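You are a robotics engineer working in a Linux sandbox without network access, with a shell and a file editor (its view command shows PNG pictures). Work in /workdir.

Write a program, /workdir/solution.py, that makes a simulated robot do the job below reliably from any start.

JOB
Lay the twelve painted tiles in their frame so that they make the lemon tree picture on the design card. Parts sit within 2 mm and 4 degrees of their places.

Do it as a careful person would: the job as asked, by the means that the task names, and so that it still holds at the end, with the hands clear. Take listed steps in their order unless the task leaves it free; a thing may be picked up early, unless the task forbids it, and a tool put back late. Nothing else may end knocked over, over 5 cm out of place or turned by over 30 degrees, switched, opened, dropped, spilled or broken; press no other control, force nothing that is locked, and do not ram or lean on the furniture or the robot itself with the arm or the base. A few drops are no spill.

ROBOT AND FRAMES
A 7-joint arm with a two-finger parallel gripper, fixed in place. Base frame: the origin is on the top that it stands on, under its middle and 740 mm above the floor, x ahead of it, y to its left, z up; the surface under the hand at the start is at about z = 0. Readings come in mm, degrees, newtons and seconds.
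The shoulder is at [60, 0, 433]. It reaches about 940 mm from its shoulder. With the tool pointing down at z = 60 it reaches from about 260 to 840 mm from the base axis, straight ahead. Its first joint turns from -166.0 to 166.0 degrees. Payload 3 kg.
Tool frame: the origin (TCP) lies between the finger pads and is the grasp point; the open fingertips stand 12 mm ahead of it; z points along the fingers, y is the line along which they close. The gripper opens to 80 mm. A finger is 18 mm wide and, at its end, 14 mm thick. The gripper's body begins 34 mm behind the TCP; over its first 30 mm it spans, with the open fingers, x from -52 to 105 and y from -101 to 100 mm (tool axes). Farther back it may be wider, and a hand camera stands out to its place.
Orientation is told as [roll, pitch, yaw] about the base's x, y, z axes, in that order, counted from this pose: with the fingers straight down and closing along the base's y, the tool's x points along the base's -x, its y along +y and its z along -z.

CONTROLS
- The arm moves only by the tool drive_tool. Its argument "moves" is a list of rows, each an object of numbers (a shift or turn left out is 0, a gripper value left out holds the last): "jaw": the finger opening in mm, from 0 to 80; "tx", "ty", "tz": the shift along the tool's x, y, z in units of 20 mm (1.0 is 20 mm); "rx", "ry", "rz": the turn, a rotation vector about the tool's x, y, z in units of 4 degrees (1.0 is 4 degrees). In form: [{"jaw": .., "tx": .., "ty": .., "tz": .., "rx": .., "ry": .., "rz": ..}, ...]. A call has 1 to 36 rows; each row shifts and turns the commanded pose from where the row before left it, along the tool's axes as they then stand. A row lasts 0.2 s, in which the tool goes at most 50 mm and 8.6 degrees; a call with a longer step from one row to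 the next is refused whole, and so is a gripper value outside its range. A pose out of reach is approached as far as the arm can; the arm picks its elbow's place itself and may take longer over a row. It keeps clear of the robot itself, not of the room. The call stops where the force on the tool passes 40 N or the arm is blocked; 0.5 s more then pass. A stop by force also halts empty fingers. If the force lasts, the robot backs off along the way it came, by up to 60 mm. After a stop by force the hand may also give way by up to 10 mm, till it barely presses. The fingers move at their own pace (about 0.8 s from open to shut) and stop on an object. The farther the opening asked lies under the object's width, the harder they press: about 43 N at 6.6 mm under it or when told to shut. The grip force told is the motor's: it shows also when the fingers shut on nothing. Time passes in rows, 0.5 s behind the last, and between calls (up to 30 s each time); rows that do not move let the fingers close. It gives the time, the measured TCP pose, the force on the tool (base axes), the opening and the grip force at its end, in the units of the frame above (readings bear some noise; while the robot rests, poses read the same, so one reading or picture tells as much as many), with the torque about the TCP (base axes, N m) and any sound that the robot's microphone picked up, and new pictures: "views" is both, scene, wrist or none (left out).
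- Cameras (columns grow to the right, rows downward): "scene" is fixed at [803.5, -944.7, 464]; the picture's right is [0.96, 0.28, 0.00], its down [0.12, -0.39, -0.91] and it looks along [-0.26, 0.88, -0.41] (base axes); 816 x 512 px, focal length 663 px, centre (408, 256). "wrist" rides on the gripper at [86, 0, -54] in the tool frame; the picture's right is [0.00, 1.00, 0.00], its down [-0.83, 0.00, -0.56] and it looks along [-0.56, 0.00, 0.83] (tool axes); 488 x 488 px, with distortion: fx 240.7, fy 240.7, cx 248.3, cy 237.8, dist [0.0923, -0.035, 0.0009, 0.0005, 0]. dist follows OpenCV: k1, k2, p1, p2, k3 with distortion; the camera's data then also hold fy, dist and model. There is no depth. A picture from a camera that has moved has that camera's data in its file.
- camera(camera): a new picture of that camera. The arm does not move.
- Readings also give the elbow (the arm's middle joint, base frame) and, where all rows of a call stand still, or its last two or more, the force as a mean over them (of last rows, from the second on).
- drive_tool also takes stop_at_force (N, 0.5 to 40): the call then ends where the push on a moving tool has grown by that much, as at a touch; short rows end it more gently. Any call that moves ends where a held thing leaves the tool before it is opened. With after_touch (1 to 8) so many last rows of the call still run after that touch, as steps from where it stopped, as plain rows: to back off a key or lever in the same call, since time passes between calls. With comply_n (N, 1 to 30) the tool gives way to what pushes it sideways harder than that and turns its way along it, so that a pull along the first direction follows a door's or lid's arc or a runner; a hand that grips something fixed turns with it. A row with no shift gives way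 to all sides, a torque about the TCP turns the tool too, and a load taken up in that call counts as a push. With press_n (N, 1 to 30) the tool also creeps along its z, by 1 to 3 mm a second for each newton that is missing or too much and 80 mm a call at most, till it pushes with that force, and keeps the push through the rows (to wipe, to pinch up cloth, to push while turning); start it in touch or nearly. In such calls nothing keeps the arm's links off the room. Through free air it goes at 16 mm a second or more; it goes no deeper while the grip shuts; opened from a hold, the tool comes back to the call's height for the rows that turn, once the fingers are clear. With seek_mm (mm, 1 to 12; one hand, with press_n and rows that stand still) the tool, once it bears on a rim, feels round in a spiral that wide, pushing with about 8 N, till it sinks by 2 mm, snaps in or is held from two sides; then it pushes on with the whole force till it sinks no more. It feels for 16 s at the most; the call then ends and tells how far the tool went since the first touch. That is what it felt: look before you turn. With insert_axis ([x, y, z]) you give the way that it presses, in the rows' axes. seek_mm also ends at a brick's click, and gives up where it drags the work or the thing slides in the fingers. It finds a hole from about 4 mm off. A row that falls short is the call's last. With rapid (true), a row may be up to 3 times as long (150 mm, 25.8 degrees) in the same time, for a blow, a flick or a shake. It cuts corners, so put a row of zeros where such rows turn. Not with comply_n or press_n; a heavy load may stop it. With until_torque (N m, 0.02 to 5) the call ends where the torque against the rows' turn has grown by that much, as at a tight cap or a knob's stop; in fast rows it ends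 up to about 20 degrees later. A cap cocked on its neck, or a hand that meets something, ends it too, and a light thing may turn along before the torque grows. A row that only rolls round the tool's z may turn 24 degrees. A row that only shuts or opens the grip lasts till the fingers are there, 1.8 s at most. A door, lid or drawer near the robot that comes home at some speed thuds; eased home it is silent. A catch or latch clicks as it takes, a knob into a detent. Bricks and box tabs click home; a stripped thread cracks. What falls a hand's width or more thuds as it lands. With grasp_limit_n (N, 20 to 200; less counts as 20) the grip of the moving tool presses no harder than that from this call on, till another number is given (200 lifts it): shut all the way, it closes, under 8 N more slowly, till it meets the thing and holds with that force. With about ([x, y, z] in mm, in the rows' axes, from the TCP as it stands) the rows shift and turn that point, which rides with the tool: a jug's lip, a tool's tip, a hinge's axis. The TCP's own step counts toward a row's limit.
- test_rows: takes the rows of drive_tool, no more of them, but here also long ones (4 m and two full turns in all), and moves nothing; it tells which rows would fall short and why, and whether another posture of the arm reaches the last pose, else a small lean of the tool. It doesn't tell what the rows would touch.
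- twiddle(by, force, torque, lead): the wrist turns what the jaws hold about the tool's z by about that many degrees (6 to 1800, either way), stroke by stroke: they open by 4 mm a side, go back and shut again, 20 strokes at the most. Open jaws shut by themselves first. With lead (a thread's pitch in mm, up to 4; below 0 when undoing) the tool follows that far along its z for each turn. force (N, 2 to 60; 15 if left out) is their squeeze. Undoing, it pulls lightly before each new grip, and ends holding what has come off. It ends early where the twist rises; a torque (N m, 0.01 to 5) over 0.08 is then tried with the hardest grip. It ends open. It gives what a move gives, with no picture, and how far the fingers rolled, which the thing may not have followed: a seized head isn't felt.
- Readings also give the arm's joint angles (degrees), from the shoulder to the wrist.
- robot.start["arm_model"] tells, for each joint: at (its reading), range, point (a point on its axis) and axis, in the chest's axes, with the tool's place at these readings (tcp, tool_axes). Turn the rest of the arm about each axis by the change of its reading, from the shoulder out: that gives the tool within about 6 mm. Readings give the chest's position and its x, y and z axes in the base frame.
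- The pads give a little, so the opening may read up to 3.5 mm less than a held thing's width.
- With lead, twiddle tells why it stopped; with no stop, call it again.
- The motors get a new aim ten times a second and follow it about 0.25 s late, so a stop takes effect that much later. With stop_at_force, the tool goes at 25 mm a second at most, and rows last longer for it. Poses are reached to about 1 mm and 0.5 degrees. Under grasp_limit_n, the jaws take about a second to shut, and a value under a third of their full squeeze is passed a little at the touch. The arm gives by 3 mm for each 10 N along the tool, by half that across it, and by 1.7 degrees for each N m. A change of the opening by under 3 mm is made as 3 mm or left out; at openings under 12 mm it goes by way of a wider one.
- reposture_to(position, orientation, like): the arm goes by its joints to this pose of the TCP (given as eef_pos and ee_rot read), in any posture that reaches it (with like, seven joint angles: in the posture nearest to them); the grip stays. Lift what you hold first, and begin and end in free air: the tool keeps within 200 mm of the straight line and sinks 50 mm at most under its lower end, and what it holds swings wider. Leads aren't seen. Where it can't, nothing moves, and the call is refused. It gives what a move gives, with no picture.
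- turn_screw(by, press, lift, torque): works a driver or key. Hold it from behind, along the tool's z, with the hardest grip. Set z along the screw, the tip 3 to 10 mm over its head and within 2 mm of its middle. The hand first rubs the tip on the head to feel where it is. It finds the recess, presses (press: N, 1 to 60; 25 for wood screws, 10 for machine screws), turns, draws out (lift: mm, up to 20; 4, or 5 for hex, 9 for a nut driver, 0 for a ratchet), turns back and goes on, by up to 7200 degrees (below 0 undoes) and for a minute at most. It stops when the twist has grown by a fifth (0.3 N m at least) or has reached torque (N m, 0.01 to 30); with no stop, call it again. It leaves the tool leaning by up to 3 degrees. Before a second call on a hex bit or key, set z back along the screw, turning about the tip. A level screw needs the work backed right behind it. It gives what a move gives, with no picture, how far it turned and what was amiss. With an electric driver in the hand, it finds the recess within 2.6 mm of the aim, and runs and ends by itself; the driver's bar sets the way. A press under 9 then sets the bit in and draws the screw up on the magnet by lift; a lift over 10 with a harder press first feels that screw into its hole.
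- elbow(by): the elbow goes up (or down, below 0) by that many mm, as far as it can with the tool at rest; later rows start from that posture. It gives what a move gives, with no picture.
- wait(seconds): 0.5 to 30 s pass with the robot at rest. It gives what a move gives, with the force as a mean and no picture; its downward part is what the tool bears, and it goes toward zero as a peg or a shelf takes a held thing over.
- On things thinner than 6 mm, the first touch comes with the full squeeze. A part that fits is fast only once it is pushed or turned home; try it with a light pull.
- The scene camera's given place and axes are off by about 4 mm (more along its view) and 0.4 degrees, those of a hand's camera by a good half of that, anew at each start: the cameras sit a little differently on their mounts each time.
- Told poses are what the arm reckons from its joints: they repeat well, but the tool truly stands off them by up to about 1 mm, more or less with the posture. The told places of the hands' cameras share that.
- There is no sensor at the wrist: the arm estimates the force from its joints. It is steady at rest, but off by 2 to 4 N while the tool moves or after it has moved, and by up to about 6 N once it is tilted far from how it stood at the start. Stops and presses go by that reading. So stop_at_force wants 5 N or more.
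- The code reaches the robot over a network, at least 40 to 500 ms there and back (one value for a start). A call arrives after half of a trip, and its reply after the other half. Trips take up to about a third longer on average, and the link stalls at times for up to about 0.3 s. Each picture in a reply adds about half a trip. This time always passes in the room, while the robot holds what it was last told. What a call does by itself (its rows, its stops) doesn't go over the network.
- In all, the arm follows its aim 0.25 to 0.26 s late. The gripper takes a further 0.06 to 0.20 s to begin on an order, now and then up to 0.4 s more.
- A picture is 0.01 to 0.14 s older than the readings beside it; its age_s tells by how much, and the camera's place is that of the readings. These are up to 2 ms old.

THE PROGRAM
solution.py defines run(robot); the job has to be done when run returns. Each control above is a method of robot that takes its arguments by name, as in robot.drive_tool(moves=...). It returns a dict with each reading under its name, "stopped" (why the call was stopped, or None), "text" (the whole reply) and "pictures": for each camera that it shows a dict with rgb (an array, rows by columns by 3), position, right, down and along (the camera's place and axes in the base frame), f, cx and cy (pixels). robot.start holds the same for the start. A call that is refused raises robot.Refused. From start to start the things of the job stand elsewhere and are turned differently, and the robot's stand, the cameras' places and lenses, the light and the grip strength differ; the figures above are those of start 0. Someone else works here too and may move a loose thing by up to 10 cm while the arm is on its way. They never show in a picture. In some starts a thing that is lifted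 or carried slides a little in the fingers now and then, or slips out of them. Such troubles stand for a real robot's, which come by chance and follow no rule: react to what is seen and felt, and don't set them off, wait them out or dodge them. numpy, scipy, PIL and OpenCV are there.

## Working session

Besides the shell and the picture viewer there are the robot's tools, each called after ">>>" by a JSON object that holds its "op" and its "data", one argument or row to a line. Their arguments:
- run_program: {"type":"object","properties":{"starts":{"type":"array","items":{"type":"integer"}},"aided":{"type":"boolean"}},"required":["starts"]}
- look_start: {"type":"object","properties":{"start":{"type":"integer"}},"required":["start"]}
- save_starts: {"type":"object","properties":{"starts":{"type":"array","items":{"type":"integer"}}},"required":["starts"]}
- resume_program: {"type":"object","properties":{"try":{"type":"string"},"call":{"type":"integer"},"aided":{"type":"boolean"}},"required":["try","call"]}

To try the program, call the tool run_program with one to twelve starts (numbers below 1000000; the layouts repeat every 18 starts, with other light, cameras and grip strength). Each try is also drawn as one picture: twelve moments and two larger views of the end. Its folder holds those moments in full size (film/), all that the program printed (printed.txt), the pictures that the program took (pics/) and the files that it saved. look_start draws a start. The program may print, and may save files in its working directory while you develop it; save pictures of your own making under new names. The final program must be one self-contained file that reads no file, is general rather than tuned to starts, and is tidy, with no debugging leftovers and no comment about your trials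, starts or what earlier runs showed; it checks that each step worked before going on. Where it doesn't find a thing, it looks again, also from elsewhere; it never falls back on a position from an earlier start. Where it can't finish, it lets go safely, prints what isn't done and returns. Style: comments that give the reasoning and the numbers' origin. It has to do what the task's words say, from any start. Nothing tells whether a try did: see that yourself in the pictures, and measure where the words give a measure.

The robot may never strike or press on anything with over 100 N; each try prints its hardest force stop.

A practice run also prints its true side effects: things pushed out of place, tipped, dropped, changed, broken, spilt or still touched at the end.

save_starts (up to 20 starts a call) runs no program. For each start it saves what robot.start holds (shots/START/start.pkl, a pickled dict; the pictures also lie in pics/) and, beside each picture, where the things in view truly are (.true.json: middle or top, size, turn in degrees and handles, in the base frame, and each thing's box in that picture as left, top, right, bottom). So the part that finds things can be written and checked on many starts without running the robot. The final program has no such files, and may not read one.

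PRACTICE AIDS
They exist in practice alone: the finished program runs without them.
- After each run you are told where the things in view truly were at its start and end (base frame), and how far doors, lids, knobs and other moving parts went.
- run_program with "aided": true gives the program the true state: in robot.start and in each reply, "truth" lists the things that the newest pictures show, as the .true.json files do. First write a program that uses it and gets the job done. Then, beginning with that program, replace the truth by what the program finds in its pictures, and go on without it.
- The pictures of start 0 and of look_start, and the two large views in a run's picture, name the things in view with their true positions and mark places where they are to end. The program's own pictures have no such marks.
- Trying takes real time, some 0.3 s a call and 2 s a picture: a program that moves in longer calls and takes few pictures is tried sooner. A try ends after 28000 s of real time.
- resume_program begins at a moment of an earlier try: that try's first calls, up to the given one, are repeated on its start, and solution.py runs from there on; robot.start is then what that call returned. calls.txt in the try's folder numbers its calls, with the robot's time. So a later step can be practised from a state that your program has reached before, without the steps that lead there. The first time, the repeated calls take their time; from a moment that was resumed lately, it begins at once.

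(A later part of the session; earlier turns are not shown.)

```bash
cd /workdir && cat src/a_head.py src/c_arm.py
```

```text
"""Lay twelve painted tiles in their frame as the design card shows them.

The picture is read off the card with the hand camera and cut into twelve cells. The cells
tell which tile is which and which way up it lies. A tile is taken by the top few millimetres
of its sides, so that it is already in its pocket when the fingertips come level with its
neighbours. One picture over the pocket measures both the held tile and the frame, so the
camera's and the arm's errors cancel. Each tile is looked at again once it is let go.

Lengths are in mm, angles in degrees. A pose is [x, y, z, roll, pitch, yaw] in the base frame.
The hand's own axes have z up when the fingers point down; its camera is then on the -x side.
"""
import collections
import contextlib
import copy
import itertools

import cv2
import numpy as np
from scipy.spatial.transform import Rotation

# Tiles, measured in hand camera pictures. Their pose is that of the middle of the painted face.
TILE = 54.0
TILE_THICK = 12.7           # they differ a little, from 12.0 to 13.4

# The frame. Its pose is that of the middle of the lattice's top. The widths come from
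# hand camera pictures, the heights from touching floor, ribs and rim with a fingertip.
COLUMNS, ROWS = 4, 3
PITCH = 58.0
POCKET = 55.5               # so a tile has 0.75 mm of play to each side
LINING = (238.0, 180.0)     # the grey lattice, out to the wooden rim
FRAME = (266.0, 208.0)
FLOOR_Z, RIB_Z, RIM_Z = 12.0, 18.0, 20.0
SEATED_Z = FLOOR_Z + TILE_THICK
CELLS = range(COLUMNS * ROWS)   # numbered row by row from the picture's top left
FACE_DOWN = -1                  # stands for the cell of a tile that has fallen on its face

# The card, measured in hand camera pictures. Its pose is that of the middle of its picture.
CARD_LEAN = 60.0
CARD_MIDDLE_Z = 126.5
CARD_CELL = 82.8
CARD_BORDER = 9.4           # width of the picture's blue border
CARD_WIDTH, CARD_DEPTH, CARD_HEIGHT = 360.0, 193.0, 265.0

# The hand, from the robot's description.
TIP = 12.0                  # fingertips under the TCP
CAMERA = np.array([-86.0, 0.0, 54.0])
CAMERA_LEAN = 34.0          # with the hand pitched by this the camera looks straight down
TOOL_AXES = np.diag([-1.0, 1.0, -1.0])      # the tool's axes in the hand's
SHOULDER = np.array([60.0, 0.0, 433.0])
UP = np.array([0.0, 0.0, 1.0])


# ---------------------------------------------------------------------------------------------
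# Poses and fitting
# ---------------------------------------------------------------------------------------------

def level(x, y, z, yaw):
    return np.array([x, y, z, 0.0, 0.0, yaw])


def axes(pose):
    """The axes of one pose or of many, as matrix columns."""
    return Rotation.from_euler("xyz", np.asarray(pose, float)[..., 3:], degrees=True).as_matrix()


def to_base(pose, points):
    return np.asarray(points, float) @ axes(pose).T + pose[:3]


def to_local(pose, points):
    return (np.asarray(points, float) - pose[:3]) @ axes(pose)


def wrap(angle, period=360.0):
    return (angle + period / 2) % period - period / 2


def pose_of(position, matrix, yaw_near=0.0):
    angles = Rotation.from_matrix(matrix).as_euler("xyz", degrees=True)
    angles[..., 2] = yaw_near + wrap(angles[..., 2] - yaw_near)
    return np.concatenate([position, angles], -1)


def spin(vector):
    return Rotation.from_rotvec(vector, degrees=True)


def leaning(position, lean, yaw):
    """Poses that are turned by yaw and then leant by a rotation vector in the base's axes."""
    return pose_of(position, (spin(lean) * spin(np.multiply.outer(yaw, UP))).as_matrix(), yaw)


def compose(outer, inner):
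    """The base pose of something whose pose is given in the axes of outer."""
    return pose_of(to_base(outer, inner[:3]), axes(outer) @ axes(inner), outer[5] + inner[5])


def relative(outer, pose):
    """A base pose told in the axes of outer."""
    return pose_of(to_local(outer, pose[:3]), axes(outer).T @ axes(pose), pose[5] - outer[5])


def inverse(pose):
    return relative(pose, np.zeros(6))


def shifted(pose, by):
    return pose + np.r_[by, 0.0, 0.0, 0.0]


def raised(pose, by):
    return shifted(pose, UP * by)


def heading(yaw):
    angle = np.radians(yaw)
    return np.stack([np.cos(angle), np.sin(angle), np.zeros_like(angle)], -1)


def bearing(point):
    """The direction in which the arm reaches for a point."""
    point = np.asarray(point)
    return np.degrees(np.arctan2(point[..., 1], point[..., 0] - SHOULDER[0]))


def apart(a, b):
    return float(np.hypot(a[0] - b[0], a[1] - b[1]))


def slope(pose):
    return np.degrees(np.arccos(np.clip(axes(pose)[..., 2, 2], -1.0, 1.0)))


def corners(low, high):
    return np.array(list(itertools.product(*zip(low, high))), float)


def grid(width, height, step):
    """Points of a centred rectangle in the xy plane, laid out like the pixels of a picture."""
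    nx, ny = round(width / step), round(height / step)
    x, y = np.meshgrid((np.arange(nx) - (nx - 1) / 2) * step, ((ny - 1) / 2 - np.arange(ny)) * step)
    return np.stack([x, y, np.zeros_like(x)], -1)


def cell_middle(cell, pitch=PITCH):
    row, column = divmod(cell, COLUMNS)
    return np.array([column - (COLUMNS - 1) / 2, (ROWS - 1) / 2 - row, 0.0]) * pitch


def fit(residuals, start, spread, expected=None, rounds=6, step=0.2):
    """Gauss-Newton fit of residuals that are scaled to about 1, with outliers weighed down.

    Each parameter is drawn to its expected value as if that were known within its spread;
    a spread of 0 holds it where it is.
    """
    x = np.array(start, float)
    expected = x.copy() if expected is None else np.asarray(expected, float)
    spread = np.asarray(spread, float)
    free = np.flatnonzero(spread)
    pull = 1.0 / spread[free] ** 2
    for _ in range(rounds):
        error = residuals(x)
        slopes = np.stack([residuals(x + step * np.eye(len(x))[i]) - error for i in free], 1) / step
        weighed = slopes / (1.0 + (error[:, None] / 2.0) ** 2)
        change = np.linalg.solve(weighed.T @ slopes + np.diag(pull),
                                 -weighed.T @ error - pull * (x - expected)[free])
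        x[free] += change
        if np.abs(change).max() < 0.02:
            break
    return x


# ---------------------------------------------------------------------------------------------
# Reach and room
# ---------------------------------------------------------------------------------------------

# From the arm's model: shoulder to elbow, elbow to wrist, and the wrist's place relative to the
# TCP. The forearm's joint axis lies 12 degrees off the line from the elbow to the wrist.
UPPER_ARM, FOREARM, FOREARM_KINK = 326.6, 392.8, 12.1
WRIST_BACK, WRIST_ASIDE = 207.0, 88.0


def unit(vectors):
    return vectors / np.linalg.norm(vectors, axis=-1, keepdims=True)


def arm_shape(poses):
    """Wrist, elbow and slack of the arm in its plain elbow-up posture, for many hand poses.

    The slack is how far (mm or degrees) the tightest limit is away, below 0 out of reach.
    """
    frames = axes(poses)
    back = frames[:, :, 2]
    span = poses[:, :3] - SHOULDER
    outward = unit(span - (span * back).sum(1, keepdims=True) * back)
    wrist = poses[:, :3] + WRIST_BACK * back - WRIST_ASIDE * outward
    stretch = np.linalg.norm(wrist - SHOULDER, axis=1)
    line = unit(wrist - SHOULDER)
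    above = unit(UP - line[:, 2:] * line)
    part = np.clip((stretch ** 2 + UPPER_ARM ** 2 - FOREARM ** 2) / (2 * stretch), -UPPER_ARM, UPPER_ARM)
    elbow = SHOULDER + part[:, None] * line + np.sqrt(UPPER_ARM ** 2 - part ** 2)[:, None] * above
    forearm = wrist - elbow
    joint6 = np.degrees(np.arctan2((forearm * outward).sum(1), -(forearm * back).sum(1))) - FOREARM_KINK
    joint7 = np.degrees(np.arctan2((outward * frames[:, :, 1]).sum(1), (outward * frames[:, :, 0]).sum(1)))
    nominal = bearing(poses) - poses[:, 5]      # yaw counts whole turns, as joint 7 does
    joint7 = nominal + wrap(joint7 - nominal)
    # The joints' ranges, less a reserve: the arm bends its elbow sideways as it sees fit.
    slack = np.min([708.0 - stretch, stretch - 222.0, joint6 + 26.0, joint7 + 198.0, 108.0 - joint7,
                    155.0 - np.abs(bearing(poses))], 0)
    return wrist, elbow, slack


def unwound(poses):
    """The same poses, with that number of whole turns in their yaw which joint 7 can follow."""
    poses = np.array(poses, float)
    middle = bearing(poses) + 45.0
    poses[..., 5] = middle + wrap(poses[..., 5] - middle)
    return poses


def shell(low, high, spacing):
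    """Points all over the surface of a box."""
    lines = [np.linspace(a, b, int(np.ceil((b - a) / spacing)) + 1) for a, b in zip(low, high)]
    points = np.array(list(itertools.product(*lines)))
    return points[np.any(np.isclose(points, low) | np.isclose(points, high), 1)]


# The hand behind the fingers, from the robot's description and from side views of it.
HAND = np.concatenate([
    shell((-24, -101, 34), (24, 101, 62), 24),          # body, which widens towards the wrist
    shell((-32, -104, 62), (32, 104, 100), 32),
    shell((-38, -110, 100), (38, 110, 142), 42),        # grip buttons and cable
    shell((30, -18, 40), (52, 18, 82), 22),             # box on the side away from the camera
    shell((-116, -15, 62), (-78, 15, 90), 30),          # camera
    shell((-105, -15, 47), (-84, 15, 62), 30),
    shell((-78, -6, 74), (-32, 6, 100), 26),            # its bracket
])
TILE_POINTS = shell((-TILE / 2, -TILE / 2, -TILE_THICK), (TILE / 2, TILE / 2, 0.0), 13.5)


def hand_points(jaw, held=None):
    """Points all over the hand, and over the tile that it holds at the pose held."""
    half = jaw / 2
    finger = np.r_[shell((-9, half, -TIP), (9, half + 14, 10), 11), shell((-11, half, 22), (11, half + 27, 34), 27)]
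    return np.concatenate([HAND, finger, finger * (1, -1, 1)] + ([] if held is None else [to_base(held, TILE_POINTS)]))


class Solid:
    """A convex obstacle: the points with normals . p <= limits in the axes of its pose."""

    def __init__(self, pose, low, high, cuts=()):
        normals = np.r_[np.eye(3), -np.eye(3), np.reshape([normal for normal, _ in cuts], (-1, 3))]
        self.normals = normals @ axes(pose).T
        self.limits = np.r_[high, np.negative(low), [limit for _, limit in cuts]] + self.normals @ pose[:3]
        self.corners = to_base(pose, corners(low, high))
        self.low, self.high = self.corners.min(0), self.corners.max(0)

    def distance(self, points):
        """Never more than the true distance of the points, and below 0 inside."""
        return (points @ self.normals.T - self.limits).max(-1)


def card_solid(card):
    # Seen from the side, card and prop make a wedge. The picture's middle lies 72 mm behind its
    # front edge. 8 mm all round allow for the error of the card's pose.
    facing = (0.0, -np.sin(np.radians(CARD_LEAN)), np.cos(np.radians(CARD_LEAN)))
    return Solid(level(*card[:3], card[5]), (-CARD_WIDTH / 2 - 8, -80.0, -card[2] - 50),
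                 (CARD_WIDTH / 2 + 8, CARD_DEPTH - 60.0, CARD_HEIGHT + 8 - card[2]), [(facing, 8.0)])


def tile_solid(tile):
    half = TILE / 2 + 2.0
    return Solid(tile, (-half, -half, -50.0), (half, half, 0.7))


def frame_solid(frame):
    x, y = np.divide(FRAME, 2) + 2.0
    return Solid(level(*frame[:2], 0.0, frame[5]), (-x, -y, -50.0), (x, y, RIM_Z))


# The robot's own stand, triangulated from the scene camera, with 4 mm added: a plate that juts
# out over the table, the drum under it, and the arm's foot on it.
ORIGIN = np.zeros(6)
PLATE = Solid(ORIGIN, (-204.0, -133.0, 66.0), (144.0, 224.0, 106.0))
STAND = [PLATE,
         Solid(ORIGIN, (-125, -125, -50), (125, 125, 70), [(heading(a), 125.0) for a in range(45, 360, 90)]),
         Solid(level(*SHOULDER, 0.0), (-150, -80, -340), (72, 80, 60),
               [(heading(a), 76.0) for a in (-60, -30, 30, 60)])]


class Walls(Solid):
    """Stands for the room's walls: all that is over 170 mm outside the hull of some points.

    The pictures show a wall 75 mm behind the table's end, and no thing within 140 mm of that end.
    """

    def __init__(self, points):
        normals = heading(np.arange(0.0, 360.0, 15.0))
        limits = (np.array(points) @ normals[:, :2].T).max(0) + 170.0
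        super().__init__(ORIGIN, (-3000,) * 3, (3000,) * 3, list(zip(normals, limits)))

    def distance(self, points):
        return -super().distance(points)


def room(points, solids):
    """The least distance of a set of points, or of each of many sets, from the solids."""
    least = np.full(points.shape[:-2], 100.0)
    low, high = points.min(-2), points.max(-2)
    for solid in solids:
        near = np.all((low < solid.high + 40.0) & (high > solid.low - 40.0), -1)
        least[near] = np.minimum(least[near], solid.distance(points[near]).min(-1))
    return least


def clearance(poses, points, solids):
    """For each hand pose, the least distance of the hand's points and the arm from the solids."""
    frames = axes(poses)
    hand = poses[:, None, :3] + points @ frames.transpose(0, 2, 1)
    least = np.minimum(room(hand, solids), hand[..., 2].min(1))     # the table is at z = 0
    # Balls along the last links and the forearm, whose shell bulges to one side near the wrist.
    wrist, elbow, _ = arm_shape(poses)
    balls = np.stack([poses[:, :3] + back * frames[:, :, 2] for back in (145.0, 190.0, 235.0)]
                     + [wrist + share * (elbow - wrist) for share in np.linspace(0.0, 1.0, 6)], 1)
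    for solid in solids:
        # The arm keeps its links clear of the stand by itself; elsewhere allow for its elbow swing.
        radii = [48] + [52] * 8 if solid in STAND else [48, 55, 55, 85, 105, 105, 90, 90, 65]
        least = np.minimum(least, (solid.distance(balls) - radii).min(1))
    return least


def possible(poses, points, solids, reserve=0.5):
    """Which of the hand poses are within reach and clear of the solids, both with a reserve."""
    poses = unwound(poses)
    good = arm_shape(poses)[2] >= reserve
    if good.any():
        good[good] = clearance(poses[good], points, solids) >= reserve
    return good


def between(start, goal, stride, swing):
    """Poses from just after start to goal, at most stride mm and swing degrees apart."""
    # The lean is blended in the base's axes, so that it does not swing round with the yaw.
    a, b = (np.r_[pose[:3], (Rotation.from_matrix(axes(pose)) * spin(-pose[5] * UP)).as_rotvec(degrees=True), pose[5]]
            for pose in (start, goal))
    turn = np.linalg.norm(b[3:] - a[3:])
    count = max(1, int(np.ceil(max(np.linalg.norm(b[:3] - a[:3]) / stride, turn / swing))))
    blend = a + np.linspace(0.0, 1.0, count + 1)[1:, None] * (b - a)
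    return leaning(blend[:, :3], blend[:, 3:6], blend[:, 6])


def effort(start, goal):
    """A move's length, with a degree of turn counted as the 2 mm that it moves the hand's ends."""
    return float(np.hypot(np.linalg.norm(goal[:3] - start[:3]), 2.0 * np.linalg.norm(goal[3:] - start[3:])))


def find_route(start, goal, points, solids):
    """Waypoints from start to goal that keep within reach and off the solids, or None.

    A route is straight, or else it first draws away and last comes in without turning.
    """
    ends = np.array([start, goal])
    end_room, end_slack = clearance(ends, points, solids), arm_shape(ends)[2]
    if end_room[1] < -3.0:
        return None
    checked = {}

    def passable(a, b, wanted):
        key = (a.tobytes(), b.tobytes())
        if key not in checked:
            poses = between(a, b, 15.0, 6.0)
            # Near an end that is tight in itself, ask only that the way gets no tighter.
            away = np.array([[effort(pose, end) for end in ends] for pose in poses])
            slack = arm_shape(poses)[2] - np.minimum(0.0, (end_slack - 3.0 + 0.05 * away).min(1))
            checked[key] = slack.min() >= 0 and (clearance(poses, points, solids),
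                                                 (end_room - 1.0 + 0.1 * away).min(1))
        return checked[key] and np.all(checked[key][0] >= np.minimum(wanted, checked[key][1]))

    def stops(pose):
        aside = [np.zeros(3)] + [far * heading(a) for far in (70.0, 170.0) for a in range(0, 360, 45)]
        heights = {max(pose[2], z) for z in (0.0, min(max(start[2], goal[2]), 150.0), CARD_HEIGHT + 75.0)}
        return [shifted(pose, step + UP * (z - pose[2])) for z in sorted(heights) for step in aside]

    def cost(route):
        # Height counts double: what slips from the fingers should not fall far.
        return sum(effort(a, b) + abs(a[2] - b[2]) for a, b in zip([start] + route, route))

    routes = sorted(([a, b, goal] for a in stops(start) for b in stops(goal)), key=lambda r: round(cost(r)))
    for wanted in (14.0, 3.0):
        for a, b, _ in [[start, goal, goal]] + routes:
            if passable(start, a, wanted) and passable(b, goal, wanted) and passable(a, b, wanted):
                return [b for a, b in zip([start, a, b], [a, b, goal]) if effort(a, b) > 0] or [goal]
    return None


# ---------------------------------------------------------------------------------------------
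# The robot
# ---------------------------------------------------------------------------------------------

class Arm:
    """Moves by absolute poses, on a robot that takes only steps from its commanded pose."""

    def __init__(self, robot):
        self.robot = robot
        self.pose = np.zeros(6)
        self.take(robot.start)
        self.pose[5] += 360.0 * np.round((bearing(self.pose) - self.joints[6] - self.pose[5]) / 360.0)
        self.aim = self.pose.copy()
        self.mount = relative(self.pose, told_place(robot.start["pictures"]["wrist"]))

    def take(self, reply):
        roll, pitch, yaw = reply["ee_rot"]
        self.pose = np.array([*reply["eef_pos"], roll, pitch, self.pose[5] + wrap(yaw - self.pose[5])])
        self.joints = reply["joint angles"]
        self.jaw = reply["gripper_width"]

    def rows(self, poses):
        rows = []
        for a, b in zip([self.aim, *poses], poses):
            tool = axes(a) @ TOOL_AXES
            shift = tool.T @ (b[:3] - a[:3]) / 20.0
            turn = Rotation.from_matrix(tool.T @ axes(b) @ TOOL_AXES).as_rotvec(degrees=True) / 4.0
            rows.append(dict(zip(("tx", "ty", "tz", "rx", "ry", "rz"), map(float, (*shift, *turn)))))
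        return rows

    def drive(self, poses, jaw=None, **options):
        """Go through the poses, one row each. Tells whether the hand got to the last one."""
        for first in range(0, len(poses), 36):
            part = poses[first:first + 36]
            rows = self.rows(part)
            if jaw is not None:
                rows[0]["jaw"] = float(jaw)
            reply = self.robot.drive_tool(moves=rows, **options)
            self.pose = part[-1]    # so that the yaw is read with the right number of whole turns
            self.take(reply)
            error = self.pose - part[-1]
            if reply["stopped"] or np.abs(error).max() > 4.0:
                self.aim = self.pose.copy()
                return False
            # The hand lands about 0.3 mm from the commanded pose, at random, so a reading tells
            # only part of where that is. After a long move, the reading is the better guess.
            self.aim = part[-1] + error * (0.35 if effort(self.aim, part[-1]) < 60.0 else 0.7)
        return True

    def move(self, waypoints, stride=40.0, jaw=None, **options):
        """Go along straight pieces, each with a gentle start and end."""
        poses = []
        for a, b in zip([self.aim, *waypoints], waypoints):
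            piece = between(a, b, stride, 7.5 * min(1.0, stride / 30.0 + 0.2))
            if len(piece) > 2:
                first, last = piece[0] - a, piece[-1] - piece[-2]
                piece = np.r_[[a + 0.35 * first], piece[:-1], [b - 0.35 * last], [b]]
            poses.extend(piece)
        return self.drive(poses, jaw, **options)

    def feel(self, goal, expected=0.0, stride=2.0):
        """Go slowly down to goal and stop at a touch. Tells whether there was one.

        The force reading drifts by nearly as much as a touch takes. So a stop more than
        expected mm over the goal counts only if the hand stops there again.
        """
        for _ in range(2):
            if self.drive(between(self.aim, goal, stride, 2.0), stop_at_force=6.0):
                return False
            if self.pose[2] < goal[2] + expected:
                break
        return True

    def wipe(self, shift):
        """Press straight down on what the hand touches, draw it along by shift and rise again."""
        # The force reading is off by up to 6 N, and the first rows stand still while it builds up.
        poses = [self.aim] * 4 + list(between(self.aim, shifted(self.aim, shift), 8.0, 1.0))
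        self.drive(poses, press_n=9.0, insert_axis=list(map(float, -UP @ axes(self.aim) @ TOOL_AXES)))
        self.move([raised(self.aim, HOVER + 5.0)], 15.0)
        self.aim = self.pose.copy()     # pressing has taken the commanded pose some mm further down

    def unwind(self):
        """Take the plain posture, elbow up and forearm unturned, with the hand where it is."""
        turn = bearing(self.pose)
        like = [turn, self.joints[1], 0.0, self.joints[3], 0.0, 45.0, turn - self.pose[5]]
        try:
            self.take(self.robot.reposture_to(position=self.pose[:3].tolist(), like=list(map(float, like)),
                                              orientation=wrap(self.pose[3:]).tolist()))
        except self.robot.Refused:  # nothing has moved, and the arm can go on as it is
            return
        self.aim = self.pose.copy()

    def set_jaw(self, opening):
        self.take(self.robot.drive_tool(moves=[{"jaw": float(opening)}]))

    def can_follow(self, waypoints):
        """Whether the robot itself finds the way within its reach and clear of its own body."""
        poses = np.concatenate([between(a, b, 400.0, 25.0) for a, b in zip([self.aim, *waypoints], waypoints)])
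        return len(poses) > 36 or "fall short" not in self.robot.test_rows(moves=self.rows(poses))["text"]

    def look(self):
        # The picture comes with readings of the hand at rest. The camera is placed by those: its
        # own told place stands about 1 mm off them, by an amount that changes with the posture.
        reply = self.robot.drive_tool(moves=[{"tz": 0.0}], views="wrist")
        self.take(reply)
        return View(reply["pictures"]["wrist"], self.pose, self.mount, self.jaw)

    def look_over(self):
        return View(self.robot.camera(camera="scene")["pictures"]["scene"])
```

```bash
cd /workdir && cat src/d_plan.py
```

```text
# ---------------------------------------------------------------------------------------------
# Planning
# ---------------------------------------------------------------------------------------------

OPEN_JAW = 64.0     # 5 mm of room to each side of a tile
HOVER = 45.0        # a held tile's height over the table: 20 mm over the tiles in the frame
SAFE_Z = 29.0       # nothing flat is as high as this; under it the hand feels its way

# The hand's poses for turning a tile over, in the axes that the tile has at first. The hand can lean
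# by 45 degrees before its body or its camera nears the table. So it grips one end leaning, spins
# half round and stands the tile on the other end. Then it tips it over with the shut fingers.
TURNOVER = np.array([[25.0, 0.0, 3.8, 0.0, 45.0, 0.0], [0.0, 0.0, 39.3, 0.0, -45.0, 180.0],
                     [-42.0, 0.0, 38.0, 0.0, 0.0, 180.0], [5.0, 0.0, 38.0, 0.0, 0.0, 180.0]])


def outward_lean(points, angle):
    """The lean that points the fingers away from the arm's foot by angle, at these points.

    The hand never leans sideways. Near the straight wrist, that would flip the forearm over.
    """
    return np.asarray(angle, float)[..., None] * heading(bearing(points) - 90.0)


def viewpoints(target, distance, direction):
    """Hand poses that show the target from about that distance and direction, with their flaws."""
    # The middle of what the fingers leave of the picture is 12 degrees off the camera's axis.
    sight = spin((0.0, 12.0 - CAMERA_LEAN, 0.0)).apply(-UP)
    lean, yaw, farther = np.transpose(list(itertools.product(range(-40, 41, 10), range(0, 360, 15), (1.0, 1.25))))
    places = np.tile(target, (len(yaw), 1))
    for _ in range(3):      # the lean's direction depends on the place, and the place on the lean
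        frames = axes(leaning(places, outward_lean(places, lean), yaw))
        places = target - frames @ CAMERA - distance * farther[:, None] * (frames @ sight)
    off = np.degrees(np.arccos(np.clip(frames @ sight @ direction, -1.0, 1.0)))
    return unwound(pose_of(places, frames)), 0.3 * off ** 2 + 600.0 * (farther - 1.0) + 15.0 * np.abs(lean)


def shows_face(hand, tile):
    """Whether the hand's camera sees a tile's face within 60 degrees of square on."""
    return unit(to_base(hand, CAMERA) - tile[:3]) @ axes(tile)[:, 2] > 0.5


def setting_down(spot, held):
    """The upright hand's pose at which a tile, held at any slant, touches the table at spot."""
    hand = level(0.0, 0.0, 0.0, spot[5] - held[5])
    hull = tile_hull(compose(hand, held))
    return unwound(shifted(hand, (*(spot[:2] - hull[:, :2].mean(0)), -hull[:, 2].min())))


class Table:
    """What is known of the things on the table, and what the hand can do among them."""

    def __init__(self, start):
        self.start = start  # the hand's first pose
        self.card = None
        self.faces = None
        self.frame = None
        self.loose = {}     # the pose of each tile that has been seen and is not in its place
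        self.laid = set()
        self.ground = []    # the hull of the places at which something stood, so that there is table

    def seat(self, cell):
        return seat_pose(self.frame, cell)

    def laid_faces(self):
        return {cell: self.faces[cell] for cell in self.laid}

    def note_ground(self, points):
        self.ground = list(cv2.convexHull(np.array(self.ground + list(points[:, :2]), np.float32))[:, 0])

    def note_tile(self, cell, tile):
        """Note a tile as flat on the table, as laid, or as lying anyhow.

        With an edge on another tile, it is 6 mm higher than on the table and leans by 13 degrees.
        With an edge on a rib, it leans by 6 degrees; with two, it is 6 mm higher than in its pocket.
        """
        if tile[2] < TILE_THICK + 3.2 and slope(tile) < 8.0:
            tile = level(*tile[:2], TILE_THICK, tile[5])
            self.note_ground(tile_hull(tile))
        off = None if self.frame is None else relative(self.seat(cell), tile)
        self.forget(cell)
        if off is not None and off[2] > -6.0 and max(*np.abs(off[:2]), off[2], slope(off), abs(wrap(off[5]))) < 3.2:
            self.laid.add(cell)
        else:
            self.loose[cell] = tile

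    def forget(self, cell):
        self.laid.discard(cell)
        self.loose.pop(cell, None)

    def missing(self):
        return [cell for cell in CELLS if cell not in self.laid and cell not in self.loose]

    def astray(self):
        """The tiles that have fallen onto something, so that they lie higher or aslant."""
        return [cell for cell, tile in self.loose.items() if tile[2] != TILE_THICK or self.on_frame(tile)]

    def tall_solids(self):
        if self.card is None:   # it may be anywhere
            return STAND + [Solid(ORIGIN, (-2000, -2000, -50), (2000, 2000, CARD_HEIGHT + 8))]
        return STAND + [card_solid(self.card)]

    def walls(self):
        foot = SHOULDER + 30.0 * heading(np.arange(0.0, 360.0, 45.0))   # leaves the elbow room to lean back
        card = [] if self.card is None else card_hull(self.card)[:, :2]
        return Walls([self.start[:2], *foot[:, :2], *card, *self.ground])

    def solids(self, but=None, frame=True):
        flat = [tile_solid(tile) for cell, tile in self.loose.items() if cell != but]
        if frame and self.frame is not None:
            flat += [frame_solid(self.frame)] + [tile_solid(self.seat(cell)) for cell in self.laid]
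        return self.tall_solids() + [self.walls()] + flat

    def on_frame(self, tile):
        flat = level(*tile[:2], TILE_THICK, tile[5])
        return self.frame is not None and room(to_base(flat, TILE_POINTS), [frame_solid(self.frame)]) < -1.0

    def grips(self, cell):
        """Poses of the hand, in the tile's axes, with which the tile can be let into its pocket.

        The joints are too narrow for a finger. So the tips end 9 mm over the tile's underside,
        which is 2 mm down in the pocket when they meet a neighbour. Without one, they end 4 mm over
        it, which does the same when they meet the rim.
        """
        for quarter in range(4):
            beside = any(abs(np.linalg.norm(gap) - PITCH) < 1.0 and abs(gap @ heading(90 * quarter)) < 1.0
                         for gap in (cell_middle(other) - cell_middle(cell) for other in self.laid))
            yield level(0.0, 0.0, TIP + (9.0 if beside else 4.0) - TILE_THICK, 90.0 * quarter)

    def holds(self, cell):
        """Poses of the upright hand, in the tile's axes, that merely get hold of it, the firmest first.

        The pads also hold a tile that lies aslant, once they reach under the top of its lower side.
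        """
        tile = self.loose[cell]
        ways = itertools.product((7.0, 5.0, 3.0), (0.0, 10.0, -10.0, 18.0, -18.0), (0.0, 90.0, 180.0, 270.0))
        for depth, along, turn in sorted(ways, key=lambda way: 0.12 * abs(way[1]) - way[0]):
            across = compose(tile, level(*along * heading(turn), turn))
            top = across[2] - abs(axes(across)[2, 1]) * TILE / 2
            middle = to_base(across, -UP * TILE_THICK / 2)
            yield relative(tile, level(*middle[:2], top - depth + TIP, across[5]))

    def can_come_down(self, cell, hand, reserve=0.5):
        """Whether the open hand can come straight down to a pose round this tile."""
        poses = [raised(hand, up) for up in (0.0, HOVER / 2, HOVER)]
        return possible(poses, hand_points(OPEN_JAW), self.solids(cell), reserve).all()

    def hover(self, cell, grip):
        """The hand's pose for measuring just before it lays a tile, or None if it cannot lay it.

        The hand stands off to the side, so that its camera sees the pocket past the tile.
        """
        place = compose(self.seat(cell), raised(grip, 4.0))
        points, solids = hand_points(OPEN_JAW, inverse(grip)), self.solids(cell, frame=False)
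        for aside in (50.0, 25.0):
            hover = compose(place, level(aside, 0.0, HOVER - FLOOR_Z - 4.0, 0.0))
            if possible([place, raised(place, 20.0), hover], points, solids).all():
                return unwound(hover)
        return None

    def ways_to_lay(self, cell, tile, reserve=0.5):
        return [grip for grip in self.grips(cell)
                if self.can_come_down(cell, compose(tile, grip), reserve) and self.hover(cell, grip) is not None]

    def turnover(self, tile):
        """The hand's poses for turning a tile over, or None. It can lean that far only outwards."""
        off = wrap(tile[5] - bearing(tile), 90.0)
        poses = unwound([compose(level(*tile[:3], bearing(tile) + off), pose) for pose in TURNOVER])
        return poses if abs(off) < 25.0 and all(self.can_come_down(FACE_DOWN, pose) for pose in poses) else None

    def suits(self, cell, spot):
        """Whether a tile could be dealt with at this spot, even if it ended some mm off."""
        return self.turnover(spot) is not None if cell == FACE_DOWN else bool(self.ways_to_lay(cell, spot, 6.0))

    def free_spots(self, cell, near):
        """Poses round near, the nearest first, at which a tile would lie free on the table."""
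        ground, solids = np.array(self.ground), self.solids(cell)
        for far, angle in [(0, 0), *itertools.product((25, 50, 80, 115, 155, 200, 250, 310), range(0, 360, 15))]:
            spot = shifted(level(*near[:2], TILE_THICK, near[5]), far * heading(angle))
            if cv2.pointPolygonTest(ground, tuple(spot[:2]), False) > 0 \
                    and room(to_base(spot, TILE_POINTS), solids) > 8.0:
                yield spot

    def touches(self, cell, tile, shift):
        """Poses in which the shut fingers bear on a tile's face and can draw it along by shift.

        They bear 13 mm ahead of its middle, so that it trails and does not turn. Leaning the
        hand gains reach, both outwards and towards the stand.
        """
        contact = to_base(tile, 13.0 * unit(shift) @ axes(tile) * (1, 1, 0))
        points, solids = hand_points(0.0), self.solids(cell)
        yaws = bearing(contact) + np.array([0.0, 90.0, -90.0, 180.0, 45.0, -45.0, 135.0])
        for lean in (0, 15, -15, 25, -25, 35, -35, -45):
            poses = leaning(np.zeros((len(yaws), 3)), outward_lean(contact + shift / 2, lean), yaws)
            # It is the lowest edge or corner of the fingertips that bears on the tile.
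            poses[:, :3] = contact - np.einsum("nij,nj->ni", axes(poses),
                                               np.sign(axes(poses)[:, 2].round(2)) * (-9.0, -14.0, -TIP))
            for stop in (0 * UP, shift, shift / 3, shift * 2 / 3, HOVER * UP, shift + HOVER * UP):
                if len(poses):
                    poses = poses[possible(shifted(poses, stop), points, solids)]
            # Joint 7 must not have to pass its end on the way.
            yield from (pose for pose in unwound(poses) if arm_shape(shifted(pose, shift)[None])[2][0] > 0)

    def slides(self, cell, tile, stages=1):
        """Ways to draw a tile over the table to where it can be taken: (hand pose, shift).

        With two stages, these are the first halves of ways round a corner.
        """
        solids = self.solids(cell)
        wanted = min(3.0, room(to_base(tile, TILE_POINTS), solids) - 0.3)
        spots = [spot for spot in self.free_spots(cell, tile) if apart(tile, spot) > 1.0]
        for spot in spots if stages == 1 else spots[::-3]:
            way = np.array([to_base(pose, TILE_POINTS) for pose in between(tile, spot, 8.0, 90.0)])
            if room(way, solids).min() < wanted:
                continue
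            if self.suits(cell, spot) if stages == 1 else next(self.slides(cell, spot), None):
                shift = (spot[:3] - tile[:3]) * (1, 1, 0)
                yield from ((touch, shift) for touch in self.touches(cell, tile, shift))

    def nudges(self, cell):
        """Shifts that bring a leaning tile down, into its pocket or onto the table."""
        tile = self.loose[cell]
        lean = axes(tile)[:, 2] * (1, 1, 0)     # points downhill
        off = relative(self.seat(cell), tile)
        if cell != FACE_DOWN and np.hypot(*off[:2]) < 20.0 and abs(wrap(off[5])) < 10.0:
            # It leans into the pocket, so its face has moved that way already.
            yield (self.seat(cell) - tile)[:3] * (1, 1, 0) + TILE_THICK * lean + 1.5 * unit(lean + 1e-6)
        elif slope(tile) > 8.0 and tile_hull(tile)[:, 2].min() < FLOOR_Z / 2:
            for spot in self.free_spots(cell, tile):
                shift = (spot - tile)[:3] * (1, 1, 0)
                if 30.0 < apart(spot, tile) < 120.0 and unit(shift) @ unit(lean) > 0.3:
                    yield shift

    def stopovers(self, cell):
        """Ways to set a tile down at a spot that suits it: (hold, spot)."""
        tile = self.loose[cell]
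        holds = [hold for hold in self.holds(cell) if self.can_come_down(cell, compose(tile, hold))]
        holds = sorted(holds, key=lambda hold: not shows_face(raised(compose(tile, hold), HOVER), tile))[:6]
        spots = [level(*spot[:3], tile[5] + turn) for spot in self.free_spots(cell, tile)
                 for turn in (0, 45, -45, 90, -90, 135, -135, 180) if holds]
        # A fallen tile has to get out of the way even if no spot suits it yet.
        for spot in itertools.chain((spot for spot in spots if self.suits(cell, spot)),
                                    spots if cell in self.astray() else ()):
            yield from ((hold, spot) for hold in holds
                        if self.can_come_down(cell, setting_down(spot, inverse(hold)), 3.0))
```

```bash
cd /workdir && sed -n 1,290p src/e_job.py
```

```text
# ---------------------------------------------------------------------------------------------
# The job
# ---------------------------------------------------------------------------------------------

PATIENCE = 8        # how often one way of handling one tile is tried


class Trouble(Exception):
    """A step did not go as planned, so what is known of the table may be out of date."""


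def named(cell):
    return "a tile that lies on its face" if cell == FACE_DOWN else f"tile {cell + 1}"


class Job:
    def __init__(self, robot):
        self.arm = Arm(robot)
        self.table = Table(self.arm.pose)
        self.scene = View(robot.start["pictures"]["scene"])
        self.card_in_scene = None
        self.calibrated = False
        self.held = None        # (cell, the tile's pose in the hand's axes)
        self.attempts = collections.Counter()
        self.knocks = 0         # how often the empty hand was stopped on its way

    # Moving and looking

    def go(self, goal, jaw=None, then=()):
        """Bring the hand to goal round the obstacles, if it can then go on through the poses then.

        If it cannot, nothing moves and the answer is False.
        """
        goal = unwound(goal)
        points = hand_points(max(self.arm.jaw, jaw or 0.0), self.held and self.held[1])
        route = find_route(self.arm.aim, goal, points, self.table.solids(self.held and self.held[0]))
        if route is None or not self.arm.can_follow(route + [unwound(pose) for pose in then]):
            return False
        if not self.arm.move(route, 30.0 if self.held else 45.0, jaw):
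            self.knocks += not self.held
            raise Trouble("a move was stopped")
        return True

    def seen_past(self, view, but=None):
        """The view without what the fingers, the stand's plate, the card, held and fallen tiles hide."""
        table = self.table
        hulls = [PLATE.corners] + [tile_hull(table.loose[cell]) for cell in table.astray() if cell != but]
        if view.hand is not None:
            hulls += finger_hulls(view.hand, view.jaw)
            hulls += [tile_hull(compose(view.hand, self.held[1]))] if self.held else []
        return view.without(hulls + ([] if table.card is None else [card_hull(table.card)]))

    def look_at(self, target, distance, direction=-UP, yaw=None):
        """A picture of the target from the best place within reach, or None if there is none."""
        poses, flaws = viewpoints(target[:3], distance, direction)
        good = possible(poses, hand_points(80.0), self.table.solids(), 15.0)
        costs = flaws + [0.3 * effort(self.arm.aim, pose) if yaw is None else 4.0 * abs(pose[5] - yaw)
                         for pose in poses]
        cameras = poses[:, :3] + axes(poses) @ CAMERA
        sight_lines = np.linspace(cameras, target[:3], 12, axis=1)[:, :-2]
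        good &= room(sight_lines, STAND if self.table.card is None else self.table.tall_solids()) > 5.0
        if any(self.go(pose, 80.0) for pose in poses[good][np.argsort(costs[good])][:12]):
            return self.arm.look()
        return None

    def straighten(self):
        """Set the arm straight if it has wound itself up.

        It shares each turn of the hand between joints 5 and 7, so joint 5 swings by up to
        70 degrees. With time, that joint creeps further, and joint 3 takes the elbow sideways.
        """
        arm, table, now = self.arm, self.table, bearing(self.arm.pose)
        creep = arm.joints[4] - 0.43 * (now - arm.pose[5] + 45.0)
        if abs(creep) < 45.0 and abs(arm.joints[2]) < 35.0:
            return
        # Reposturing takes no heed of the room, so it is done away from the walls and over the card's
        # height. A forearm that has flipped over cannot get so high, and keeps far from the card instead.
        places = unwound([level(*(SHOULDER + reach * heading(now + turn))[:2], height, arm.pose[5] + turn)
                          for reach, height in ((450, CARD_HEIGHT + 110), (350, 240), (300, 240), (280, 200))
                          for turn in sorted(range(-90, 91, 15), key=abs)])
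        places = places[(clearance(places, HAND, [table.walls()]) > 60.0)
                        & ((places[:, 2] > CARD_HEIGHT) | (card_solid(table.card).distance(places[:, :3]) > 250.0))]
        if any(map(self.go, places)):
            arm.unwind()
            if self.go(level(*places[0, :3], bearing(places[0]) + 45.0)):
                arm.unwind()

    # Finding the things

    def read_card(self):
        """Find the card and read the twelve faces off it from close by."""
        table = self.table
        table.card = self.card_in_scene = find_card(self.scene)
        if table.card is None:
            self.search_card()
        for distance, down in ((300.0, 1.4), (350.0, 1.4), (420.0, 0.8)):
            view = self.look_at(table.card, distance, unit(heading(table.card[5] + 90.0) - down * UP))
            view = view and view.without(finger_hulls(view.hand, view.jaw))
            card = view and find_card(view)
            if card is not None:
                card, share = fit_card(view, card, (30, 30, 30, 3, 3, 10))
                faces, seen = read_design(view, card)
                table.card = card_pose(*card[:2], card[5])
                if share > 0.6 and seen > 0.98:
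                    table.faces = faces
                    table.note_ground(card[None])
                    return
        self.scene = self.arm.look_over()
        raise Trouble("the card could not be read")

    def search_card(self):
        """Look round from above the card's height, with both cameras. The hand starts over the work."""
        arm, table = self.arm, self.table
        if arm.pose[2] < CARD_HEIGHT + 75.0:
            arm.move([raised(arm.aim, CARD_HEIGHT + 75.0 - arm.pose[2])], 10.0, stop_at_force=8.0)
        out = bearing(table.start)
        for nearer, turn in itertools.product((0.0, 100.0), range(-120, 181, 60)):
            if self.go(level(*(table.start[:3] - nearer * heading(out))[:2], CARD_HEIGHT + 110.0, out + turn), 80.0):
                self.scene = arm.look_over()
                self.card_in_scene = find_card(self.scene)
                table.card = find_card(arm.look()) if self.card_in_scene is None else self.card_in_scene
                if table.card is not None:
                    return
        raise Trouble("no card was found")

    def watch_card(self):
        """The card is the one tall thing in the arm's way, so follow it if someone has moved it."""
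        self.scene = self.arm.look_over()
        before = self.card_in_scene
        if before is not None and fit_card(self.scene, before, (1, 1, 1, 0, 0, 0.3))[1] > 0.4:
            return
        now = find_card(self.scene)
        if now is not None and (before is None or apart(now, before) > 20.0):
            if before is not None:
                self.table.card = self.table.card + (now - before) * (1, 1, 0, 0, 0, 1)
            self.card_in_scene = now

    def find_frame(self, view):
        """Measure the frame where it was, or else wherever the picture shows it."""
        table = self.table
        frame = None if table.frame is None else measure_frame(view, table.frame, table.laid_faces())
        if frame is None:
            guess, score = spot_frame(view, view.middle_on_table(), 900.0, table.laid)
            if score > 0.2:
                frame = measure_frame(view, self.upright(guess), table.laid_faces())
        if frame is not None:
            table.frame = frame
            table.note_ground(frame_solid(frame).corners)
        return frame is not None

    def upright(self, frame):
        """The frame has no top or bottom. The picture is laid with its top on the card's side."""
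        before = self.table.card if self.table.frame is None else self.table.frame
        return level(*frame[:3], before[5] + wrap(frame[5] - before[5], 180.0))

    def calibrate(self):
        """Find the error of the hand camera's told place, from the frame seen in three turns."""
        table = self.table
        views, frames = [], []
        for yaw in sorted(bearing(table.frame) + np.array([-50.0, 45.0, 140.0]), key=lambda y: abs(y - self.arm.pose[5])):
            view = self.look_at(table.frame, 210.0, yaw=yaw)
            view = view and self.seen_past(view)
            if view is None or not self.find_frame(view):
                raise Trouble("the frame was not where it had been")
            views.append(view)
            frames.append(table.frame)
        edges = [lattice_edges(view, frame, CELLS, 1.2) for view, frame in zip(views, frames)]

        def misses(x):
            for view in views:
                view.place(compose(view.hand, x[6:]))
            return np.concatenate([edge.misses(x[:6]) for edge in edges])

        # The mount is said to be off by about 2 mm and 0.25 degrees. The edges are sharp to a
        # fraction of a pixel, but all edges of a view share the arm's error, hence their low weight.
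        x = fit(lambda x: misses(x) / 3.0, np.r_[level(*table.frame[:2], RIB_Z, table.frame[5]), self.arm.mount],
                (10, 10, 0, 0, 0, 5, 3, 3, 3, 0.2, 0.2, 0.2), rounds=15, step=0.05)
        if np.percentile(np.abs(misses(x)), 80) > 1.5:
            raise Trouble("the views of the frame disagree")
        table.frame, self.arm.mount, self.calibrated = x[:6], x[6:], True

    def locate(self, view, cell, near):
        """Measure a tile at the pose near, or within a hand's width of it, and note it."""
        table = self.table
        view = self.seen_past(view, cell)

        def guesses():
            yield near
            for height in (TILE_THICK, SEATED_Z + 6.0):
                yield from spot_tiles(view, table.faces, [cell], near, 280.0, height)[cell]

        if cell == FACE_DOWN:
            tile = find_back(view, near, 280.0)
        else:
            tile = measure_tile(view, table.faces[cell], guesses(), ANYHOW, FOUND)
            tile = measure_tile(view, table.faces[cell], [near], ANYHOW) if tile is None else tile
        if tile is not None:
            table.note_tile(cell, tile)
        return tile

    def inspect(self, cell, rough):
        """Look closely at a tile that may not be lying flat.

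        From straight above it shows at any slant; squarely from one side, it is measured best.
        """
        table, arm = self.table, self.arm
        table.forget(cell)
        rough = level(*rough[:2], SEATED_Z, rough[5])
        view = self.look_at(rough, 190.0)
        tile = rough if view is None else self.locate(view, cell, rough)
        if tile is None or cell in table.loose and cell not in table.astray():
            return
        poses = unwound([level(*tile[:2], SEATED_Z + 55.0, tile[5] + turn) for turn in (0, 90, 180, 270)])
        poses = poses[possible(poses, hand_points(80.0), table.solids(), 5.0)]
        if any(shows_face(pose, tile) and self.go(pose, 80.0)
               for pose in sorted(poses, key=lambda pose: effort(arm.aim, pose))):
            view = arm.look()
            self.find_frame(self.seen_past(view))
            self.locate(view, cell, tile)

    def search_tiles(self, view):
        """Look for the missing tiles in a picture from high up."""
        table = self.table
        clear, missing = self.seen_past(view), table.missing()
        spots = spot_tiles(clear, table.faces, missing, view.middle_on_table(), 900.0) if missing else {}
        for cell, guesses in spots.items():
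            tile = measure_tile(clear, table.faces[cell], guesses, FLAT, FOUND)
            if tile is None:
                tile = measure_tile(clear, table.faces[cell], guesses[:2], ANYHOW, FOUND)
            if tile is not None:
                others = [tile_solid(other) for other in table.loose.values()]
                table.loose[cell] = tile
                if cell in table.astray() or room(to_base(tile, TILE_POINTS), others) < -4.0:
                    self.inspect(cell, tile)
                else:
                    table.note_ground(tile_hull(tile))
        if table.missing() and FACE_DOWN not in table.loose:
            back = find_back(clear, level(*view.middle_on_table(), 0.0), 900.0)
            if back is not None:
                self.inspect(FACE_DOWN, back)

    def check_tiles(self, view):
        """See whether the known tiles that a picture from high up shows are still there."""
        table = self.table
        for cell, tile in [(cell, table.seat(cell)) for cell in table.laid] + list(table.loose.items()):
            clear = self.seen_past(view, cell)
            if cell != FACE_DOWN and in_sight(clear, tile) and view.coarseness(tile) < 2.4:
                now = measure_tile(clear, table.faces[cell], [tile], FLAT)
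                if now is None or apart(now, tile) > 4.0:
                    if table.on_frame(tile):
                        self.inspect(cell, tile)
                    else:
                        table.forget(cell)

    def take_stock(self, target):
        """Look the table over from high up, first at target, till frame and tiles are found."""
        table = self.table
        places = grid(1800.0, 1800.0, 30.0) + SHOULDER * (1, 1, 0)
        reach = np.linalg.norm(places[..., :2] - SHOULDER[:2], axis=-1)
        unseen = (reach > 100.0) & (reach < 900.0)
        frame_seen, hints = False, None
        table.forget(FACE_DOWN)     # it is looked for afresh
        for _ in range(14):
            self.straighten()
            view = self.look_at(level(*target[:2], 0.0, 0.0), 380.0)
            unseen &= np.linalg.norm(places - (*target[:2], 0.0), axis=-1) > 70.0
            if view is not None:
                frame_seen = self.find_frame(self.seen_past(view)) or frame_seen
                # A missing tile may be lying on a known one, so it is looked for first.
                self.search_tiles(view)
                missing = table.missing()
                self.check_tiles(view)
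                if table.missing() != missing:
                    self.search_tiles(view)
                view = self.seen_past(view)
                # Only a place with a whole tile's room of picture round it counts as seen.
                clear = cv2.erode(view.sample(places)[1].astype(np.uint8), np.ones((3, 3), np.uint8)) > 0
                unseen &= ~(clear & (np.linalg.norm(places - view.origin, axis=-1) < 520.0))
            if frame_seen and len(table.missing()) <= (FACE_DOWN in table.loose):
                break
            # Next comes the unseen place that is nearest to the frame or that the scene camera hints at.
            hints = self.scene_hints() if hints is None else hints
            middle = target if table.frame is None else table.frame
            promise = np.exp(-np.sum((places - middle[:3]) ** 2, -1) / 300.0 ** 2)
            for cell in table.missing() + ["frame"] * (not frame_seen):
                for rank, hint in enumerate(hints.get(cell, ())):
                    promise += 30.0 / 3 ** rank * np.exp(-np.sum((places - hint[:3]) ** 2, -1) / 40.0 ** 2)
            promise = blur(promise * unseen, 4.0) * unseen
            if promise.max() < 0.01:
                break
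```

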